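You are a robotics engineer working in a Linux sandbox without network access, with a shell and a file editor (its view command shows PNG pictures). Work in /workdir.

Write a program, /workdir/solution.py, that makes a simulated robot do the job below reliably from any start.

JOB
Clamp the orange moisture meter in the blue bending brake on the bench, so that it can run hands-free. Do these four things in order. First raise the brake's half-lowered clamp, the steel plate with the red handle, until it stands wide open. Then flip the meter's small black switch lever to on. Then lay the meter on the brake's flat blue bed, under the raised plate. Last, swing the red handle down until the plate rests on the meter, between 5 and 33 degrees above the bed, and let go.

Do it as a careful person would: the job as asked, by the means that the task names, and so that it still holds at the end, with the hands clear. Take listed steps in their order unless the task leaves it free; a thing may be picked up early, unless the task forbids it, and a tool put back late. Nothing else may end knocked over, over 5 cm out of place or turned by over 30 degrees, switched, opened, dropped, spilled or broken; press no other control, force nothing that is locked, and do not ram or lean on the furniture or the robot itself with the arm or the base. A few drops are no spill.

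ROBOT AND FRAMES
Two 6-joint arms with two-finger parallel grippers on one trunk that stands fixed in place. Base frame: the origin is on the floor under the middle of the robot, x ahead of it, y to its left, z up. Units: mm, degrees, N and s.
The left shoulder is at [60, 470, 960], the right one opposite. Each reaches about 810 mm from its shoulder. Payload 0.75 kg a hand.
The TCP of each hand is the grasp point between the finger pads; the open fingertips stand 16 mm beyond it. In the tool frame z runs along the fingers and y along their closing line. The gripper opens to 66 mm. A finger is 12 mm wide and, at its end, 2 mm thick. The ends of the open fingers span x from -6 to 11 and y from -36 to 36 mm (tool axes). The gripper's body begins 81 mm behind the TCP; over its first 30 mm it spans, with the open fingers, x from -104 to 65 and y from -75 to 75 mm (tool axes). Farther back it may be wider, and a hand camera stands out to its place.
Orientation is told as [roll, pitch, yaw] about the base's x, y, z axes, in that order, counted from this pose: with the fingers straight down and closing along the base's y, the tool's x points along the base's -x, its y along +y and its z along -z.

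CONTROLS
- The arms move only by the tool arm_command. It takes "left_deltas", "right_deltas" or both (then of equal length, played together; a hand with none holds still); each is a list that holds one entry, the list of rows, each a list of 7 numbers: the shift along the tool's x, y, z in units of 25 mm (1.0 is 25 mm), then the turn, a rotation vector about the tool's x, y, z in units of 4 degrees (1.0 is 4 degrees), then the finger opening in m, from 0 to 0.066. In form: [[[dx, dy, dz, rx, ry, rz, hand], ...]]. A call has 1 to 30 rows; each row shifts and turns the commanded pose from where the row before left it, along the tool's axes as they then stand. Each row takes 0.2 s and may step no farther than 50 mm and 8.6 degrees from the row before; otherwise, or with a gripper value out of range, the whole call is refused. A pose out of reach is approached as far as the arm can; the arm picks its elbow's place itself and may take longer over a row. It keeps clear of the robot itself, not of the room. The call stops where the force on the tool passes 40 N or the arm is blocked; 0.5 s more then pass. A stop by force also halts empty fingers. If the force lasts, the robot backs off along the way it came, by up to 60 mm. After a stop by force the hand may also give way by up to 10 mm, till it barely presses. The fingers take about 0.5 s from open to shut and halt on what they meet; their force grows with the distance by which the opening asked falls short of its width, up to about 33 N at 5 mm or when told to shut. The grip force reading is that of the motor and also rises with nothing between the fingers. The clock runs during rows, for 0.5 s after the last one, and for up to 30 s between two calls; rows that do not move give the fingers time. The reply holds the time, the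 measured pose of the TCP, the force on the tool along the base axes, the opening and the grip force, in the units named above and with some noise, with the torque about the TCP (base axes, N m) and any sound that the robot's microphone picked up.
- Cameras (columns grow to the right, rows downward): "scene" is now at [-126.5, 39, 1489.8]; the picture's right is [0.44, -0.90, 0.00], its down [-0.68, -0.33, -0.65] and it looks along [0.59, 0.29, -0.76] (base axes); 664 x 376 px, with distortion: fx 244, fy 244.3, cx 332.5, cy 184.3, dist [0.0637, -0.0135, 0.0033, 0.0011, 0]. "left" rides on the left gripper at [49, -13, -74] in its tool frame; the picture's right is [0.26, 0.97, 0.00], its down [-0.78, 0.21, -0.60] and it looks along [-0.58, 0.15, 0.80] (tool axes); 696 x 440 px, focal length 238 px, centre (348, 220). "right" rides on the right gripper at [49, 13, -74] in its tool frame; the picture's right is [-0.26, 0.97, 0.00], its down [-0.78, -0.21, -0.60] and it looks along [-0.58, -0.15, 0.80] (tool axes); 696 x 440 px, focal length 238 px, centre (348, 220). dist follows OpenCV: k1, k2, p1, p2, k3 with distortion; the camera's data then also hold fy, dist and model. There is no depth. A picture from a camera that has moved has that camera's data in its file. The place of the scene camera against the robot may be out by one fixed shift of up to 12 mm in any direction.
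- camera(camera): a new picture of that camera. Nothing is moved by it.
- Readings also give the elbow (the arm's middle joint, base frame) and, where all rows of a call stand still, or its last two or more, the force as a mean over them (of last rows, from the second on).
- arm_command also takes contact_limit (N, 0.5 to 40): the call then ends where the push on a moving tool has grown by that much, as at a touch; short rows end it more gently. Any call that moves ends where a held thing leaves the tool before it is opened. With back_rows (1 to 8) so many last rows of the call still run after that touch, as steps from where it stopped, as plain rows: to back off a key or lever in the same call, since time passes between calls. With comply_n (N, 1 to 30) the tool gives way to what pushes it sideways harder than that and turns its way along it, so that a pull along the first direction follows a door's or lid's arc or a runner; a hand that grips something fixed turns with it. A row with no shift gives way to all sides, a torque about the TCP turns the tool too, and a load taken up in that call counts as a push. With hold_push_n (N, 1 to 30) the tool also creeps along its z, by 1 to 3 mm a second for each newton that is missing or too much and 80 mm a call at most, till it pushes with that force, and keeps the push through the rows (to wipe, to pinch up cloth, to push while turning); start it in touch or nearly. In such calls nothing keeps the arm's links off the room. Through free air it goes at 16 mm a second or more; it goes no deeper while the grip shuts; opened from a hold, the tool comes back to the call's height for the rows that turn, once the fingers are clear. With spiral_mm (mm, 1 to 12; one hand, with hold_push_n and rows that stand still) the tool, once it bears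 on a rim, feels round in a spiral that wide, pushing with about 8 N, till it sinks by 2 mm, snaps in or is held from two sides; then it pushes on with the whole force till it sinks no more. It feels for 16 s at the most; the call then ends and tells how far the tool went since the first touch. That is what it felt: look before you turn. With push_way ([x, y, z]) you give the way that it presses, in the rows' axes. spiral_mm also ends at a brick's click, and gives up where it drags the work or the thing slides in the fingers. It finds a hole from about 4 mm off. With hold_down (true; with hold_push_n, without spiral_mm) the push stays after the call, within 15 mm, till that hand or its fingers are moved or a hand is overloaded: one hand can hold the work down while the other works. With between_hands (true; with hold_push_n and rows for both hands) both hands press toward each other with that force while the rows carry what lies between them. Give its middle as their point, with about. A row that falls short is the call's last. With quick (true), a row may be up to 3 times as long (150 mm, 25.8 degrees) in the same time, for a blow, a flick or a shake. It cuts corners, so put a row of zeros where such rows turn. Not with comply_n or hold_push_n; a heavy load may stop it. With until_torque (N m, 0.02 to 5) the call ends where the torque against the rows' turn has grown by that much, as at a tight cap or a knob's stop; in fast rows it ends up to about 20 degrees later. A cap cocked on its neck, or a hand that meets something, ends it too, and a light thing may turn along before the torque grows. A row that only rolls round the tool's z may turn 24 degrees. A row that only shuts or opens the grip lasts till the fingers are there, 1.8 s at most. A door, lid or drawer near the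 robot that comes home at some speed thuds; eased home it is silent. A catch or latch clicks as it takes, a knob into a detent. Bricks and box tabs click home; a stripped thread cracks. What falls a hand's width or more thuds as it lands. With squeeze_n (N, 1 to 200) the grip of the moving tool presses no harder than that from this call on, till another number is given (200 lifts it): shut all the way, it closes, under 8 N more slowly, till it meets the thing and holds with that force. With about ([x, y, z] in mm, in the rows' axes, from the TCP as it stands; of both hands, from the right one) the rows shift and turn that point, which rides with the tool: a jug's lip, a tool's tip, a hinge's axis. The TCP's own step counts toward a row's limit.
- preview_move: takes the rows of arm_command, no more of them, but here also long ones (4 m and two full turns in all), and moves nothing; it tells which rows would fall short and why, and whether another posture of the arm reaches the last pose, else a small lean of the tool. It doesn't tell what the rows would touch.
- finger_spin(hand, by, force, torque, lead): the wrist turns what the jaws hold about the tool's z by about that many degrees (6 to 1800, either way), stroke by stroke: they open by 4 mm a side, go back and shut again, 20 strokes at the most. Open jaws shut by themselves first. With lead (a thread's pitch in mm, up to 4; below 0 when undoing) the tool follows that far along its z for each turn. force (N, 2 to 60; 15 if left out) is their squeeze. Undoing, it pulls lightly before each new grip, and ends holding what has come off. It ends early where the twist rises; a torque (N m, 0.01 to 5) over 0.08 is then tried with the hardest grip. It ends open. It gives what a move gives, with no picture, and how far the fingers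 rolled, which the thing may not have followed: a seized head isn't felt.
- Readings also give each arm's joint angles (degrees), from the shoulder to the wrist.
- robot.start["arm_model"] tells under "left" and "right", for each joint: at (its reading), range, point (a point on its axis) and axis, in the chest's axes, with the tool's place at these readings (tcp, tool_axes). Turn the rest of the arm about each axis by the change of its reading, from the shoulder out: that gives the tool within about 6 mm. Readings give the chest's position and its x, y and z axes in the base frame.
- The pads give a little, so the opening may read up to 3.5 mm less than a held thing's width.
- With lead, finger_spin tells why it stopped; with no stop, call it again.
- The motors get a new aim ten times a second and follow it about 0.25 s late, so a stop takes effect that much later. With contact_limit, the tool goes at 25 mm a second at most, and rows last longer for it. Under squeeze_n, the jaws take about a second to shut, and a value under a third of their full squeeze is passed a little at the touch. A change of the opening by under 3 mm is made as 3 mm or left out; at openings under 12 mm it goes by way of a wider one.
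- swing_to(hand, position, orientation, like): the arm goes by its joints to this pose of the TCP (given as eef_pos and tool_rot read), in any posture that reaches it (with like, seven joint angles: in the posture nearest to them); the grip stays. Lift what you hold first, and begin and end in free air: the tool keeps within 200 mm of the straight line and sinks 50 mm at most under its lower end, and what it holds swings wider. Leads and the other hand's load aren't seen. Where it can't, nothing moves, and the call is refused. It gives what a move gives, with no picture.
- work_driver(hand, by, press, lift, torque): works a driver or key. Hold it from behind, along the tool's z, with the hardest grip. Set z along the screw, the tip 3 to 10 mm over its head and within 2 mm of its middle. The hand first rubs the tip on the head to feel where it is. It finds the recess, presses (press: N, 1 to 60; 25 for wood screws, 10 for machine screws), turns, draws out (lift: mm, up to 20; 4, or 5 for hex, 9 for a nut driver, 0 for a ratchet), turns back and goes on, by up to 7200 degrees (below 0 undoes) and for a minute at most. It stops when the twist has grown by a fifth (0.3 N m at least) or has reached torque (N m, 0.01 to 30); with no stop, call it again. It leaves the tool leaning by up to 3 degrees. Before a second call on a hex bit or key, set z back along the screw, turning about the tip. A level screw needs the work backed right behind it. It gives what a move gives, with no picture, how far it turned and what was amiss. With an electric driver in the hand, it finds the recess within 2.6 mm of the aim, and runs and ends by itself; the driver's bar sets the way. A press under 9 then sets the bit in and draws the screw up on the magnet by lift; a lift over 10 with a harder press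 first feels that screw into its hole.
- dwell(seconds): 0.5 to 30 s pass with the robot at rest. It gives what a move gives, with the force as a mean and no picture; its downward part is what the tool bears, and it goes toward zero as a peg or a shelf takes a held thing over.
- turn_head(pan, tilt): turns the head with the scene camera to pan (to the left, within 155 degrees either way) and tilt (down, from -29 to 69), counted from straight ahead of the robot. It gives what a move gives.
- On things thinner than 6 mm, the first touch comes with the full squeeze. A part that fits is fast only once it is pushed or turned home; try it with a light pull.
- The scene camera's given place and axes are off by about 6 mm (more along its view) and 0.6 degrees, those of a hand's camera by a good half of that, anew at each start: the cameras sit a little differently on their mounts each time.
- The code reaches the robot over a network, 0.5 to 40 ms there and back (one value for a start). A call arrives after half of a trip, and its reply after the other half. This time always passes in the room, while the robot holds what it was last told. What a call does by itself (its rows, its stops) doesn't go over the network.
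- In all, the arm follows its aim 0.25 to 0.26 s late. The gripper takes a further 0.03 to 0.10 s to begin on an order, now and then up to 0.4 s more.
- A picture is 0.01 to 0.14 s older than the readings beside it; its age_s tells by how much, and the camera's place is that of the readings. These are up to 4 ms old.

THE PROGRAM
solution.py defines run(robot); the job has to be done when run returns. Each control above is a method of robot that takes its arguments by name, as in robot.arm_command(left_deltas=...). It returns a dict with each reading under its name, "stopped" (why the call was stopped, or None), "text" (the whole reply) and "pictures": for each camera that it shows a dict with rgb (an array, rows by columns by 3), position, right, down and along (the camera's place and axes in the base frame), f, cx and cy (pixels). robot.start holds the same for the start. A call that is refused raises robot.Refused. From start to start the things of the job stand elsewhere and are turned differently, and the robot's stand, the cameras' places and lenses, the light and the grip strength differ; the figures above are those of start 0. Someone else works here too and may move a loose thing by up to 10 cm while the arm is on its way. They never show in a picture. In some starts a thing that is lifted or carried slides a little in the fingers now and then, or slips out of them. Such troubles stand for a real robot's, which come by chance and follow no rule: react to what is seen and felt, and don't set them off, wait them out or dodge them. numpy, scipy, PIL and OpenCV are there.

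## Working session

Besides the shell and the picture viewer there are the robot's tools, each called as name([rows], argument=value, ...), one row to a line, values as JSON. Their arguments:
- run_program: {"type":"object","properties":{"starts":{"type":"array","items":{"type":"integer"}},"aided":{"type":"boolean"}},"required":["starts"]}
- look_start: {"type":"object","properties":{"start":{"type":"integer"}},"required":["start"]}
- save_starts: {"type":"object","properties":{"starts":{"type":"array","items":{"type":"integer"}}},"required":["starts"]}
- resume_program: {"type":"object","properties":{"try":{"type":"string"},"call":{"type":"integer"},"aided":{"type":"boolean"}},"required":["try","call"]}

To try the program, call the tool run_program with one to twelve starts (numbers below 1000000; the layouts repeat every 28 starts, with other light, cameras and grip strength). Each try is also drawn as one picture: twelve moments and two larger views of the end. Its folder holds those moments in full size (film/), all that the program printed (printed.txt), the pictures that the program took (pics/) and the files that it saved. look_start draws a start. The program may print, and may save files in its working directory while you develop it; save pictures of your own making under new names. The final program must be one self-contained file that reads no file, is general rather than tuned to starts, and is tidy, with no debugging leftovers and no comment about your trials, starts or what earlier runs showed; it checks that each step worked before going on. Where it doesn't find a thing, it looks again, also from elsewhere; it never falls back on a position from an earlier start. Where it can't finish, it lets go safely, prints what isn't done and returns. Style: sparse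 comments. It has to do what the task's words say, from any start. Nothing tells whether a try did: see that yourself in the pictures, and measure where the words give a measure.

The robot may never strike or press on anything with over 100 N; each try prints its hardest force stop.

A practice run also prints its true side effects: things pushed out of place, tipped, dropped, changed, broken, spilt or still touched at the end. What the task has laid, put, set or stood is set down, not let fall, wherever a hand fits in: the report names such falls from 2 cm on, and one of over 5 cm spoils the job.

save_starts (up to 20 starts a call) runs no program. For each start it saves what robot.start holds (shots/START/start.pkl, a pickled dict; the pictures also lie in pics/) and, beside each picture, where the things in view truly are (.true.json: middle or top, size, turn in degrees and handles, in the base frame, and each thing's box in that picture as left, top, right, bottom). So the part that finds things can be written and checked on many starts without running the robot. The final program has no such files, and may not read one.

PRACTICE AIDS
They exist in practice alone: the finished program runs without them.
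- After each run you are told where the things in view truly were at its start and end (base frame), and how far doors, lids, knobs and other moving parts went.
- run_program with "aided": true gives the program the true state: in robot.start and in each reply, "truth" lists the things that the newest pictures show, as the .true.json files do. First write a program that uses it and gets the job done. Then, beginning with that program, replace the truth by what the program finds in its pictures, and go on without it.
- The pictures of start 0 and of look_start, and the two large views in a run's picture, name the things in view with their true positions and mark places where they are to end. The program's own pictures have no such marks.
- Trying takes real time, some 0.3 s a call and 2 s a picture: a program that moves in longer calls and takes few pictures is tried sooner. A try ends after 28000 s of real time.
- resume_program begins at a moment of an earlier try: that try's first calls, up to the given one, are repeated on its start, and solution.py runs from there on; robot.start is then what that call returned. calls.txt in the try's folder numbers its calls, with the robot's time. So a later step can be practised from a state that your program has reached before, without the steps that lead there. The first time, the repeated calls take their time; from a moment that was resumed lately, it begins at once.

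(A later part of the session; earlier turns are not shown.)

```bash
cd /workdir && cat src/g_plan.py src/h_job.py dev/log.py dev/build.py
```

```text
# ---------------------------------------------------------------- planning

def grasp_pose(along, tilt, facing):
    """A grasp across the meter's case. The hand leans back from the end that its camera faces."""
    return pose([0, along, 21.0 - 0.04 * abs(tilt)], turn(2, 90 - 90 * facing) @ turn(0, tilt) @ turn(2, 270) @ DOWN)


def push_pose(tilt, heading):
    """A hand with the tip of its shut fingers at the origin, leaning back from +y."""
    return pose(axes=turn(2, heading) @ turn(0, tilt) @ turn(2, 270) @ DOWN) @ pose([-3.6, 0, -16])


def handle_pose(angle):
    """The grasp of the handle's near leg in the brake's frame. It pivots a little to stay off the bed and wall."""
    nod = -10 + 30 * (np.asarray(angle, float) - 15) / 70
    axes = turn(2, 22) @ turn(1, -nod) @ np.array([[0, 0, 1], [0, -1, 0], [1, 0, 0.0]])
    return clamp_frame(angle) @ pose([-BAR_HALF, BAR[1], 32], axes) @ pose([0, 0, 5])


def backed(T, by):
    return T @ pose([0, 0, -by])


CARRIES = [(along, tilt, facing) for facing in (1, -1) for tilt in (-15, 0, 10, 20, 30, 38, 44, 50, 55, 60)
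           for along in (-36, -22, -10, 2, 14)]
CARRY_POSES = np.array([grasp_pose(along * facing, tilt, facing) for along, tilt, facing in CARRIES])
CARRY_COSTS = np.array([0.12 * abs(along + 7 * np.sin(np.radians(tilt))) + 2 * (tilt < 0) for along, tilt, _ in CARRIES])
HOLD_POSES = np.array([grasp_pose(along, tilt, -1) for along in (22, 36) for tilt in range(0, 51, 10)])
PUSH_POSES = np.array([push_pose(tilt, heading) for tilt in (20, 30, 40, 50) for heading in range(-60, 61, 20)])
PUSH_COSTS = 3 * (1 - PUSH_POSES[:, 0, 1] ** 2)
STROKE = pose([(0, -58, 47), (0, -20, 47)])
METER_SPHERES = (np.array([(x, y, 14) for x in (-14, 14) for y in np.linspace(-51, 51, 6)] + [(0, 70, 14), (0, -28, 45)], float),
                 np.array([14.5] * 13 + [18.0]))
VIEW_BACK = 75.0
AMPLE, LEAST, DETOUR = 18.0, 3.0, 3.5
LIFT_BENCH, LIFT_BED = 10.0, 18.0
Stops = collections.namedtuple("Stops", "poses ease roll")


def spacing(a, b):
    """The least gap between two sets of spheres, each given as centres (..., n, 3) and radii."""
    distance = np.linalg.norm(a[0][..., :, None, :] - b[0][..., None, :, :], axis=-1)
    return (distance - a[1][:, None] - b[1]).min((-1, -2))


def on_bench(local):
    """How far points of the brake's frame lie inside the bench's near edges."""
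    return np.minimum(local[..., 0] - BENCH_CORNER[0], local[..., 1] - BENCH_CORNER[1])


class Planner:
    """Chooses grasps and places by their ease: the least room, in mm, that they leave to things and joint limits."""

    def __init__(self, rig, sight):
        self.arms, self.sight = list(rig.arms.values()), sight
        self.spots = self.beds = self.lay_worth = self.flip_worth = None

    def furniture(self, bench=True):
        things = BRAKE_BODY + Boxes(SURROUNDINGS.items[not bench:]) + (CLAMP_PLATE + CLAMP_HANDLE).moved(clamp_frame(self.sight.angle))
        return things.moved(self.sight.brake) + ROBOT_STAND

    def other(self, arm):
        return self.arms[1 - self.arms.index(arm)]

    def clearance(self, arm, q, things, opening=OPEN, tips=0.0):
        centres, radii = arm.spheres(q, opening)
        room = things.distance(centres) - radii
        room[..., FINGERTIPS] += tips
        return room.min(-1)

    def ease(self, arm, tools, opening=OPEN):
        q, room = arm.solve(tools)
        ease = np.minimum(1.5 * room, AMPLE)
        near = ease > 0
        if near.any():
            ease[near] = np.minimum(ease[near], self.clearance(arm, q[near], self.furniture(), opening, AMPLE - 2))
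        return ease

    def reach_ease(self, arm, meters, tools):
        """For each meter pose and each tool pose on it, with the way in."""
        tools = meters[:, None] @ tools
        return np.minimum(self.ease(arm, tools), self.ease(arm, backed(tools, VIEW_BACK)) + 3)

    def stops(self, meters):
        """Places of the meter with the ease of each arm's grasps there, and the wrist's roll in them."""
        ease = np.hstack([self.reach_ease(arm, meters, CARRY_POSES) - CARRY_COSTS for arm in self.arms])
        roll = np.hstack([arm.solve(meters[:, None] @ CARRY_POSES)[0][..., 5] for arm in self.arms])
        return Stops(meters, ease, roll)

    @staticmethod
    def links(start, goal):
        """Ease of carrying the meter, by start, goal and grasp."""
        turns = np.abs(wrap(np.subtract.outer(*([yaw_of(T) for T in stops.poses] for stops in (start, goal)))))
        unwound = (np.abs(start.roll[:, None] - goal.roll) < 160) & (turns < 140)[..., None]
        return np.where(unwound, np.minimum(start.ease[:, None], goal.ease), -np.inf)

    def flips(self, meters):
        """Ease by meter pose, holding arm, its grasp and the other hand's pose."""
        table = []
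        for holder in self.arms:
            pusher = self.other(holder)
            holds, pushes = meters[:, None] @ HOLD_POSES, meters[:, None] @ STROKE[1] @ PUSH_POSES
            push = np.minimum(self.reach_ease(pusher, meters, STROKE[0] @ PUSH_POSES), self.ease(pusher, pushes, 0.0))
            ease = np.minimum(self.reach_ease(holder, meters, HOLD_POSES)[:, :, None], push[:, None] - PUSH_COSTS)
            m, h, p = np.nonzero(ease > 0)
            (a, ra), (b, rb) = (arm.spheres(arm.solve(T)[0], OPEN) for arm, T in ((holder, holds), (pusher, pushes)))
            apart = spacing((a[m, h, 12:], ra[12:]), (b[m, p, 12:], rb[12:]))
            ease[m, h, p] = np.minimum(ease[m, h, p], 0.5 * apart)
            table.append(ease)
        return np.stack(table, 1)

    def prepare(self):
        """Rate spots on the bench by how well the job goes on from them."""
        brake = self.sight.brake
        x, y, yaw = np.mgrid[-230:-139:15, -245:-119:20, -180:180:15].reshape(3, -1)
        spots = pose(np.c_[x, y, 0 * x], turn(2, yaw))
        body = apply(spots, METER_SPHERES[0])
        inside = on_bench(body).min(1) - 14
        fit = (inside > 0) & ((BRAKE_BODY.distance(body) - METER_SPHERES[1]).min(1) > 18)
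        self.spots = self.stops(brake @ spots[fit])
        self.spots.ease[:] -= 0.12 * np.maximum(25 - inside[fit], 0)[:, None]

        x, yaw = np.mgrid[-50:21:10, -60:61:5].reshape(2, -1)
        beds = pose(np.c_[x, np.full(len(x), REST_Y), np.full(len(x), BED_Z)], turn(2, yaw))
        fit = (METER_SOLID.distance(apply(inverse(beds), GAUGE_PINS)).min(1) > 15) & (np.abs(yaw) >= 20)
        self.beds = self.stops(brake @ beds[fit])
        lifted = self.stops(shifted(self.beds.poses, UP * LIFT_BED))
        self.beds.ease[:] = np.minimum(self.beds.ease, lifted.ease) - 0.05 * np.abs(x[fit])[:, None]

        moves = self.links(self.spots, self.spots).max(2)

        def spread(worth):
            for _ in range(3):
                worth = np.maximum(worth, np.minimum(moves, worth).max(1) - DETOUR)
            return worth

        self.lay_worth = spread(self.links(self.spots, self.beds).max((1, 2)))
        self.flip_worth = spread(np.minimum(self.flips(self.spots.poses).max((1, 2, 3)), self.lay_worth + DETOUR))

    def options(self, switched):
        """What to do next with the meter, best first: flip its lever, or carry it to a spot or the bed."""
        if self.spots is None:
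            self.prepare()
        meter = self.sight.meter
        now, found = self.stops(meter[None]), []
        goals = [(self.spots, self.lay_worth if switched else self.flip_worth, DETOUR)]
        if switched:
            goals.append((self.beds, np.full(len(self.beds.poses), np.inf), 0.0))
        else:
            ease = self.flips(meter[None])[0]
            for k in np.argsort(-ease, axis=None)[:3]:
                side, hold, push = np.unravel_index(k, ease.shape)
                found.append((ease.flat[k], ease.flat[k], ("flip", self.arms[side], HOLD_POSES[hold], PUSH_POSES[push])))
        for goal, onward, cost in goals:
            distance, angle = np.array([gap(meter, place) for place in goal.poses]).T
            ease = self.links(now, goal)[0]
            worth = np.minimum(ease, onward[:, None]) + 0.05 * (now.ease + goal.ease - 2 * AMPLE)
            worth -= (cost + 0.003 * distance + 0.006 * angle)[:, None]
            worth[(distance < 12) & (angle < 10)] = -np.inf
            for k in np.argsort(-worth.max(0))[:6]:
                i, (side, grasp) = worth[:, k].argmax(), divmod(k, len(CARRY_POSES))
                found.append((worth[i, k], ease[i, k], ("carry", self.arms[side], CARRY_POSES[grasp], goal.poses[i])))
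        return [option for _, ease, option in sorted(found, key=lambda item: -item[0]) if ease > LEAST]

    def arm_route(self, arm, goal):
        things = self.furniture()
        if self.sight.meter is not None:
            things += METER_SOLID.moved(self.sight.meter)
        other = self.other(arm)
        beside = other.spheres(other.q, other.reading("opening"))

        def clearance(q):
            return np.minimum(self.clearance(arm, q, things, arm.grip), spacing(arm.spheres(q, arm.grip), beside))

        path = route(arm.q, goal, MM_PER_DEGREE, (arm.kin.low, arm.kin.high), clearance, 30.0)
        if path is None:
            raise Trouble(f"no free way for the {arm.side} arm")
        return path

    def meter_route(self, arm, grasp, start, goal):
        """Level poses of the held meter, kept low and over the bench, from one lifted pose to another."""
        brake, things, raised = self.sight.brake, self.furniture(), self.furniture(bench=False)
        a, b = (np.r_[T[:3, 3], yaw_of(T)] for T in (start, goal))
        b[3] = a[3] + wrap(b[3] - a[3])

        def poses(states):
            return pose(states[:, :3], turn(2, states[:, 3]))

        def clearance(states):
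            T = poses(states)
            q, room = arm.solve(T @ grasp)
            body = (raised.distance(apply(T, METER_SPHERES[0])) - METER_SPHERES[1]).min(1)
            edge = on_bench(apply(inverse(brake), states[:, :3])) - 15
            return np.min([3 * room + 8, self.clearance(arm, q, things, OPEN, AMPLE), body, edge], 0)

        low, high = np.minimum(a, b), np.maximum(a, b)
        limits = low - [150, 150, 0, 45], high + [150, 150, 0, 45]
        path = route(a, b, np.array([1, 1, 1, 2.0]), limits, clearance, 15.0)
        return None if path is None else poses(path)


# ---------------------------------------------------------------- the job

PARKED = np.array([25.0, -45.0, 110.0, 0.0, 100.0, 0.0])
HANDLE_GAP = 44.0


def hover(tool):
    """The pose before a grasp, with the fingertips just above the case."""
    return shifted(backed(tool, 26), UP * 26 * (1 + tool[2, 2]))


class Job:
    def __init__(self, robot):
        self.rig = Rig(robot)
        self.arms = list(self.rig.arms.values())
        self.sight = Sight(self.rig)
        self.plan = Planner(self.rig, self.sight)
        self.switched = False
        for arm in self.arms:
            self.sight.calibrate(arm, robot.start["pictures"][arm.side])

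    # ---- getting about and finding things

    def travel(self, arm, goal):
        """Go through free air to a tool pose or to joint angles."""
        for _ in range(3):
            q = arm.solve(goal)[0] if goal.ndim == 2 else goal
            if not arm.follow(self.plan.arm_route(arm, q), 36.0):
                return
        raise Trouble(f"the {arm.side} arm is held up on its way")

    def park(self, *busy):
        for arm in self.arms:
            if arm not in busy and np.abs(arm.q - PARKED).max() > 6:
                self.travel(arm, PARKED)

    def find_brake(self):
        if self.sight.find_brake(View(self.rig.robot.start["pictures"]["scene"])):
            return
        for pan, tilt in itertools.product((15, -10, 40, -40), (40, 25)):
            self.rig.call("turn_head", pan=pan, tilt=tilt)
            if self.sight.find_brake(self.sight.scene_view()):
                return
        raise Trouble("the brake is not to be seen")

    def find_meter(self):
        if self.sight.survey(self.sight.scene_view()):
            return
        self.park()
        if self.sight.survey(self.sight.scene_view()):
            return
        raise Trouble("the meter is not to be seen")

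    # ---- the clamp

    def swing(self, stop):
        """Take the handle and turn the clamp till it meets what stops it near this angle."""
        sight = self.sight

        def grip(angle):
            return sight.brake @ handle_pose(angle)

        def turned():
            _, y, z = apply(inverse(sight.brake @ clamp_frame(0)), arm.pose[:3, 3])
            return np.degrees(np.arctan2(z, -y))

        arm = max(self.arms, key=lambda arm: arm.solve(grip(np.linspace(10, 90, 9)))[1].min())
        self.park(arm)
        self.travel(arm, backed(grip(sight.angle), 90))
        for back in (45, 0):
            if not sight.look(arm, angle_spread=2, seek=False).clear("brake"):
                raise Trouble("the hand's camera doesn't show the brake")
            arm.straight(backed(grip(sight.angle), max(back, 28)), within=2.5)
        arm.set_grip(HANDLE_GAP)
        arm.straight(grip(sight.angle), pace=10, within=3)
        if 8 < arm.set_grip(0) < 19:
            offset, way = sight.angle - turned(), np.sign(stop - sight.angle)
            aim = stop if abs(stop - sight.angle) > 4 else sight.angle + 4 * way
            halted = arm.trace(grip(np.linspace(sight.angle, aim, 30)), 8, False)
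            while not halted:
                before = turned() + offset
                if way * (aim - before) > 24 or way * (aim - stop) > 26:
                    break
                halted = arm.trace(grip(np.array([aim + 2 * way, aim + 4 * way])), 8, False, grip(aim))
                aim += 4 * way
                if way * (before - stop) > -3 and way * (turned() + offset - before) < 1.5:
                    break
            sight.angle = np.clip(turned() + offset - 2 * way, 0, CLAMP_OPEN)
            arm.relax()
        arm.set_grip(HANDLE_GAP)
        arm.straight(backed(arm.pose, 60))
        arm.set_grip(OPEN)
        sight.look(arm, angle_spread=5, seek=False)
        self.park()
        sight.survey(sight.scene_view())

    def raise_clamp(self):
        for _ in range(3):
            self.swing(CLAMP_OPEN)
            if self.sight.angle > CLAMP_OPEN - 3:
                return
        raise Trouble("the clamp doesn't stand wide open")

    def resting_angle(self):
        """The angle at which the plate meets the meter's case."""
        top = np.stack(np.meshgrid(np.linspace(-23, 23, 9), np.linspace(-60, 60, 25), [27.5]), -1).reshape(-1, 3)
        angles = np.arange(40, 0, -0.5)
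        points = apply(inverse(self.sight.brake @ clamp_frame(angles)) @ self.sight.meter, top)
        return angles[np.argmax(CLAMP_PLATE.distance(points).min(1) < 0.5)]

    def lower_clamp(self):
        for _ in range(3):
            self.swing(self.resting_angle())
            if abs(self.sight.angle - self.resting_angle()) < 3.5:
                return
        raise Trouble("the plate doesn't rest on the meter")

    # ---- the meter

    def confirm(self, arm, expected):
        """Look at the meter and make sure that it lies about where it was planned for."""
        fit = self.sight.look(arm)
        distance, angle = gap(self.sight.meter, expected)
        if not fit.meter_clear or distance > 14 or angle > 9:
            raise Trouble("the meter isn't where it was")
        return fit

    def take(self, arm, grasp):
        sight, expected = self.sight, self.sight.meter
        self.park(arm)
        self.travel(arm, backed(expected @ grasp, VIEW_BACK))
        self.confirm(arm, expected)
        for _ in range(3):
            arm.straight(hover(sight.meter @ grasp), within=1.5)
            self.confirm(arm, expected)
            if abs((inverse(sight.meter) @ arm.pose)[0, 3]) < 1.8:
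                break
        arm.straight(sight.meter @ grasp, pace=7, free=False)
        if gap(arm.pose, sight.meter @ grasp)[0] > 8:
            raise Trouble("the fingers don't get down round the meter")
        arm.straight(sight.meter @ grasp, pace=7, within=2) if gap(arm.pose, sight.meter @ grasp)[0] > 3 else None
        if not 49 < arm.set_grip(0) < 60:
            raise Trouble("the meter isn't in the fingers")
        sight.look(arm, seek=False)

    def let_go(self, arm):
        arm.set_grip(OPEN)
        tool = arm.pose
        arm.trace(np.concatenate([line(tool, hover(tool))[1:], line(hover(tool), backed(tool, VIEW_BACK))[1:]]), 12)
        return self.sight.look(arm)

    def carry(self, arm, grasp, goal):
        sight = self.sight
        lift = LIFT_BED if goal[2, 3] > sight.brake[2, 3] + 50 else LIFT_BENCH
        path = self.plan.meter_route(arm, grasp, shifted(sight.meter, UP * LIFT_BENCH), shifted(goal, UP * lift))
        if path is None:
            return False
        self.take(arm, grasp)
        held = inverse(arm.pose) @ sight.meter

        def tool(meters):
            """The hand keeps its lean, and rises by as much as the meter hangs down from the level."""
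            level = pose(inverse(held)[:3, 3], grasp[:3, :3])
            droop = -apply(level @ held, [(x, y, 0) for x in (-22, 22) for y in (-58, 58)])[:, 2].min()
            return shifted(meters @ level, UP * droop), meters @ level

        for part in [path[:1], *np.array_split(path, len(path) // 12 + 1), path[-1:]]:
            halted = arm.trace(np.concatenate([line(arm.pose, tool(part[0])[0])[1:-1], tool(part)[0]]), 11)
            if arm.reading("opening") < 45:
                raise Trouble("the meter slipped out of the fingers")
            if sight.look(arm, held).meter_clear:
                held = inverse(arm.pose) @ sight.meter
        arm.straight(shifted(tool(goal)[1], -2 * UP), pace=4, free=False)
        sight.meter = goal
        sight.look(arm, seek=False)
        self.let_go(arm)
        return True

    def flip(self, holder, grasp, push):
        sight, pusher = self.sight, self.plan.other(holder)
        self.take(holder, grasp)
        holder.straight(shifted(holder.pose, -4 * UP), free=False)
        expected = sight.meter
        self.travel(pusher, backed(expected @ STROKE[0] @ push, VIEW_BACK))
        for attempt in range(3):
            self.confirm(pusher, expected)
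            pusher.straight(backed(sight.meter @ STROKE[0] @ push, 25), within=2)
            self.confirm(pusher, expected)
            pusher.set_grip(0)
            start, end = sight.meter @ STROKE @ push
            pusher.straight(start, pace=10, within=1.5)
            aim, way = end, sight.meter[:3, 1]
            halted = pusher.straight(aim, pace=5, free=False)
            for _ in range(5):
                before = pusher.pose[:3, 3] @ way
                if halted or before > end[:3, 3] @ way:
                    break
                halted = pusher.trace(shifted(aim, 4 * way)[None], 5, False, aim)
                aim = shifted(aim, 4 * way)
            pusher.trace(np.concatenate([line(pusher.pose, start)[1:], line(start, backed(start, 50))[1:]]), 12)
            pusher.set_grip(OPEN)
            lever = sight.look(pusher).lever
            if lever is not None and lever > LEVER_ON - 8:
                self.switched = True
                break
        self.park(holder)
        self.let_go(holder)
        return True

    def laid(self):
        x, y, z = (inverse(self.sight.brake) @ self.sight.meter)[:3, 3]
        return z > 50 and abs(x) < 70 and abs(y - REST_Y) < 8

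    def work_meter(self, done):
        for _ in range(8):
            if done():
                return
            for action, *arguments in self.plan.options(self.switched):
                if getattr(self, action)(*arguments):
                    break
            else:
                raise Trouble("the meter lies out of reach")


def run(robot):
    job = Job(robot)
    job.find_brake()
    job.find_meter()
    job.raise_clamp()
    job.work_meter(lambda: job.switched)
    job.work_meter(job.laid)
    job.lower_clamp()
import pickle,traceback,time
from PIL import Image,ImageDraw
np.set_printoptions(precision=1,suppress=True,linewidth=190)
LOG=[];LOOKS=[];LOGF=open('dbg.txt','w')
def dbg(*a): print(len(LOG),*a,file=LOGF,flush=True)
_call=Rig.call
def call(self,name,**kw):
    r=_call(self,name,**kw);LOG.append((name,kw,{k:v for k,v in r.items() if k!='pictures'}))
    if name=='arm_command':
        s='left' if 'left_deltas' in kw else 'right';arm=self.arms[s]
        extra=[f'{k}={v}' for k,v in r.items() if not k.startswith(('left_','right_','chest','head')) and k not in('time_s','text','stopped','truth','pictures','taken')]
        dbg(' ',s[0],'n',len(kw[s+'_deltas'][0]),'t',r['time_s'],'at',arm.pose[:3,3],'F',np.array(r[s+'_force']).round().astype(int),'o',r[s+'_opening'],(r['stopped'] or '')[:110],*extra)
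    return r
Rig.call=call
def overlay(view,px,name):
    a=(255*(view.rgb/255)**.75).astype('uint8');a[(view.blocked>0)&(a[...,2]<220),2]+=25;im=Image.fromarray(a);im=im.resize((im.width*2,im.height*2),Image.BICUBIC);d=ImageDraw.Draw(im)
    for p in (px+.5)*2: d.rectangle([*(p-.6),*(p+.6)],fill='lime')
    im.save(f'fit_{len(LOG):03d}_{name}.jpg',quality=85)
def true_of(name):
    for t in (LOG[-1][2].get('truth') or []):
        if t['name']==name: return t
def desc(T,B): L=inverse(B)@T;return '(%.1f,%.1f,%.1f|%.1f)'%(*L[:3,3],yaw_of(L))
def truth_text():
    m,w,c=(true_of(n) for n in('moisture meter','moisture meter power switch','flashing brake clamp'));o=''
    if c: dbg.piv=np.array(c['pivot'])-[0,0,121];o+=' TRUE a%.1f'%c['now']
    if m and hasattr(dbg,'piv'): o+=' TRUE '+desc(flat_pose(*m['centre'][:2],m['foot_top_z'][0],m['yaw'])@pose([0,-6.5,0]),pose(dbg.piv))+' tilt%s'%m['tilt']
    if w: o+=' TRUE sw%.0f'%(w['now']-25)
    return o
_look=Sight.look
def look(self,arm,held=None,*a,**k):
    t=time.process_time();f=_look(self,arm,held,*a,**k);v=f.view
    overlay(v,np.concatenate([getattr(f,'pixels',np.zeros((0,2)))]+[g.pixels for g in getattr(f,'levers',[]) if f.lever is not None and g.values[0]==f.lever]),arm.side)
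    LOOKS.append((len(LOG),arm.side,f.camera,f.meter,f.meter_clear,self.brake,self.angle,np.packbits(v.blocked>0),true_of('moisture meter power switch')))
    rel='' if self.meter is None else inverse(self.meter)@arm.pose
    dbg('LOOK',arm.side[0],'held' if held is not None else '',f.values[:6],' '.join('%s %d/%.2f'%(n[:2],f.seen[n],f.share(n)) for n in f.seen),'a%.1f'%self.angle,'' if self.meter is None else desc(self.meter,self.brake)+' tcp '+str(rel[:3,3])+' t%.0f'%np.degrees(np.arcsin(rel[1,2])),'' if f.meter_clear else 'NOMETER','lever',None if f.lever is None else round(f.lever),truth_text());return f
Sight.look=look
_survey=Sight.survey
def survey(self,view):
    r=_survey(self,view);dbg('SURVEY',r,'a%.1f'%self.angle,'' if self.meter is None else desc(self.meter,self.brake),truth_text() if LOG else '');return r
Sight.survey=survey
def traced(name):
    fn=getattr(Job,name)
    def w(self,*a,**k):
        dbg('==',name,*[x.side if isinstance(x,Arm) else (desc(x,self.sight.brake) if x[2,3]>500 else 'g%.0f t%.0f c%+d'%(x[1,3],np.degrees(np.arcsin(x[1,2])),np.sign(x[1,0]))) if isinstance(x,np.ndarray) else x for x in a if not callable(x)])
        try: return fn(self,*a,**k)
        except Exception as e: dbg('!!',name,repr(e));raise
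    setattr(Job,name,w)
for n in('swing','carry','flip','take','let_go','find_meter'): traced(n)
_run=run
def run(robot):
    try: _run(robot)
    finally: pickle.dump(LOG,open('log.pkl','wb'));pickle.dump(LOOKS,open('looks.pkl','wb'))
import sys,glob
src=''.join(open(f).read() for f in sorted(glob.glob('/workdir/src/[a-z]_*.py')))
for f in sys.argv[1:]: src+='\n\n'+open(f).read()
open('/workdir/solution.py','w').write(src)
```

run_program(starts=[0], aided=true)

```text
start 0: the program ran to its end; ended at 249 s after 128 calls; force stops 3, the hardest at 40 N; side effects: none; picture: runs/008_start0/film.png
truly, at the start (base frame, mm): flashing brake clamp middle [570.0, 170.0, 1035.0], turned to 35.0 degrees (shut 0.0, open 85.0); moisture meter power switch middle [394.0, -25.0, 904.0], turned to -0.0 degrees (shut 0.0, open 50.0); moisture meter middle [431.0, -8.0, 874.0], turned -66.0 degrees; flashing brake bed top [570.0, 105.0, 960.0], turned 0.0 degrees; emergency light cord middle [565.0, 413.0, 1117.0]; anchors tilt bin middle [487.0, 267.0, 1321.0], turned to -0.0 degrees (shut 0.0, open 42.0); duct fan wheel middle [577.0, 620.0, 960.0], turned to -0.0 degrees (shut 0.0, open 360.0); barb tees tilt bin middle [612.0, 267.0, 1321.0], turned to -0.0 degrees (shut 0.0, open 42.0)
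truly, at the end (base frame, mm): flashing brake clamp middle [570.0, 158.0, 1016.0], turned to 19.8 degrees (shut 0.0, open 85.0); moisture meter power switch middle [529.0, 81.0, 1004.0], turned to 50.0 degrees (shut 0.0, open 50.0); moisture meter middle [543.0, 105.0, 974.0], turned -29.0 degrees; flashing brake bed top [570.0, 105.0, 960.0], turned 0.0 degrees; anchors tilt bin middle [487.0, 267.0, 1321.0], turned to -0.0 degrees (shut 0.0, open 42.0)
truly, parts that move: flashing brake clamp turns from 0 (shut) to 85 (open) degrees: 35 at the start, 19.7 to 85 on the way, 19.8 at the end; moisture meter power switch turns from 0 (shut) to 50 (open) degrees: -0 at the start, -0 to 50 on the way, 50 at the end; anchors tilt bin turns from 0 (shut) to 42 (open) degrees: -0 at the start, -0 to -0 on the way, -0 at the end; duct fan wheel turns from 0 (shut) to 360 (open) degrees: -0 at the start, -0 to -0 on the way, -0 at the end; barb tees tilt bin turns from 0 (shut) to 42 (open) degrees: -0 at the start, -0 to -0 on the way, -0 at the end; flashing brake apron lever turns from 0 (shut) to 92 (open) degrees: -0 at the start, -0 to -0 on the way, -0 at the end; clamps tilt bin turns from 0 (shut) to 42 (open) degrees: -0 at the start, -0 to -0 on the way, -0 at the end; flashing strip leg turns from 0 (shut) to 110 (open) degrees: 0 at the start, 0 to 0 on the way, 0 at the end
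```

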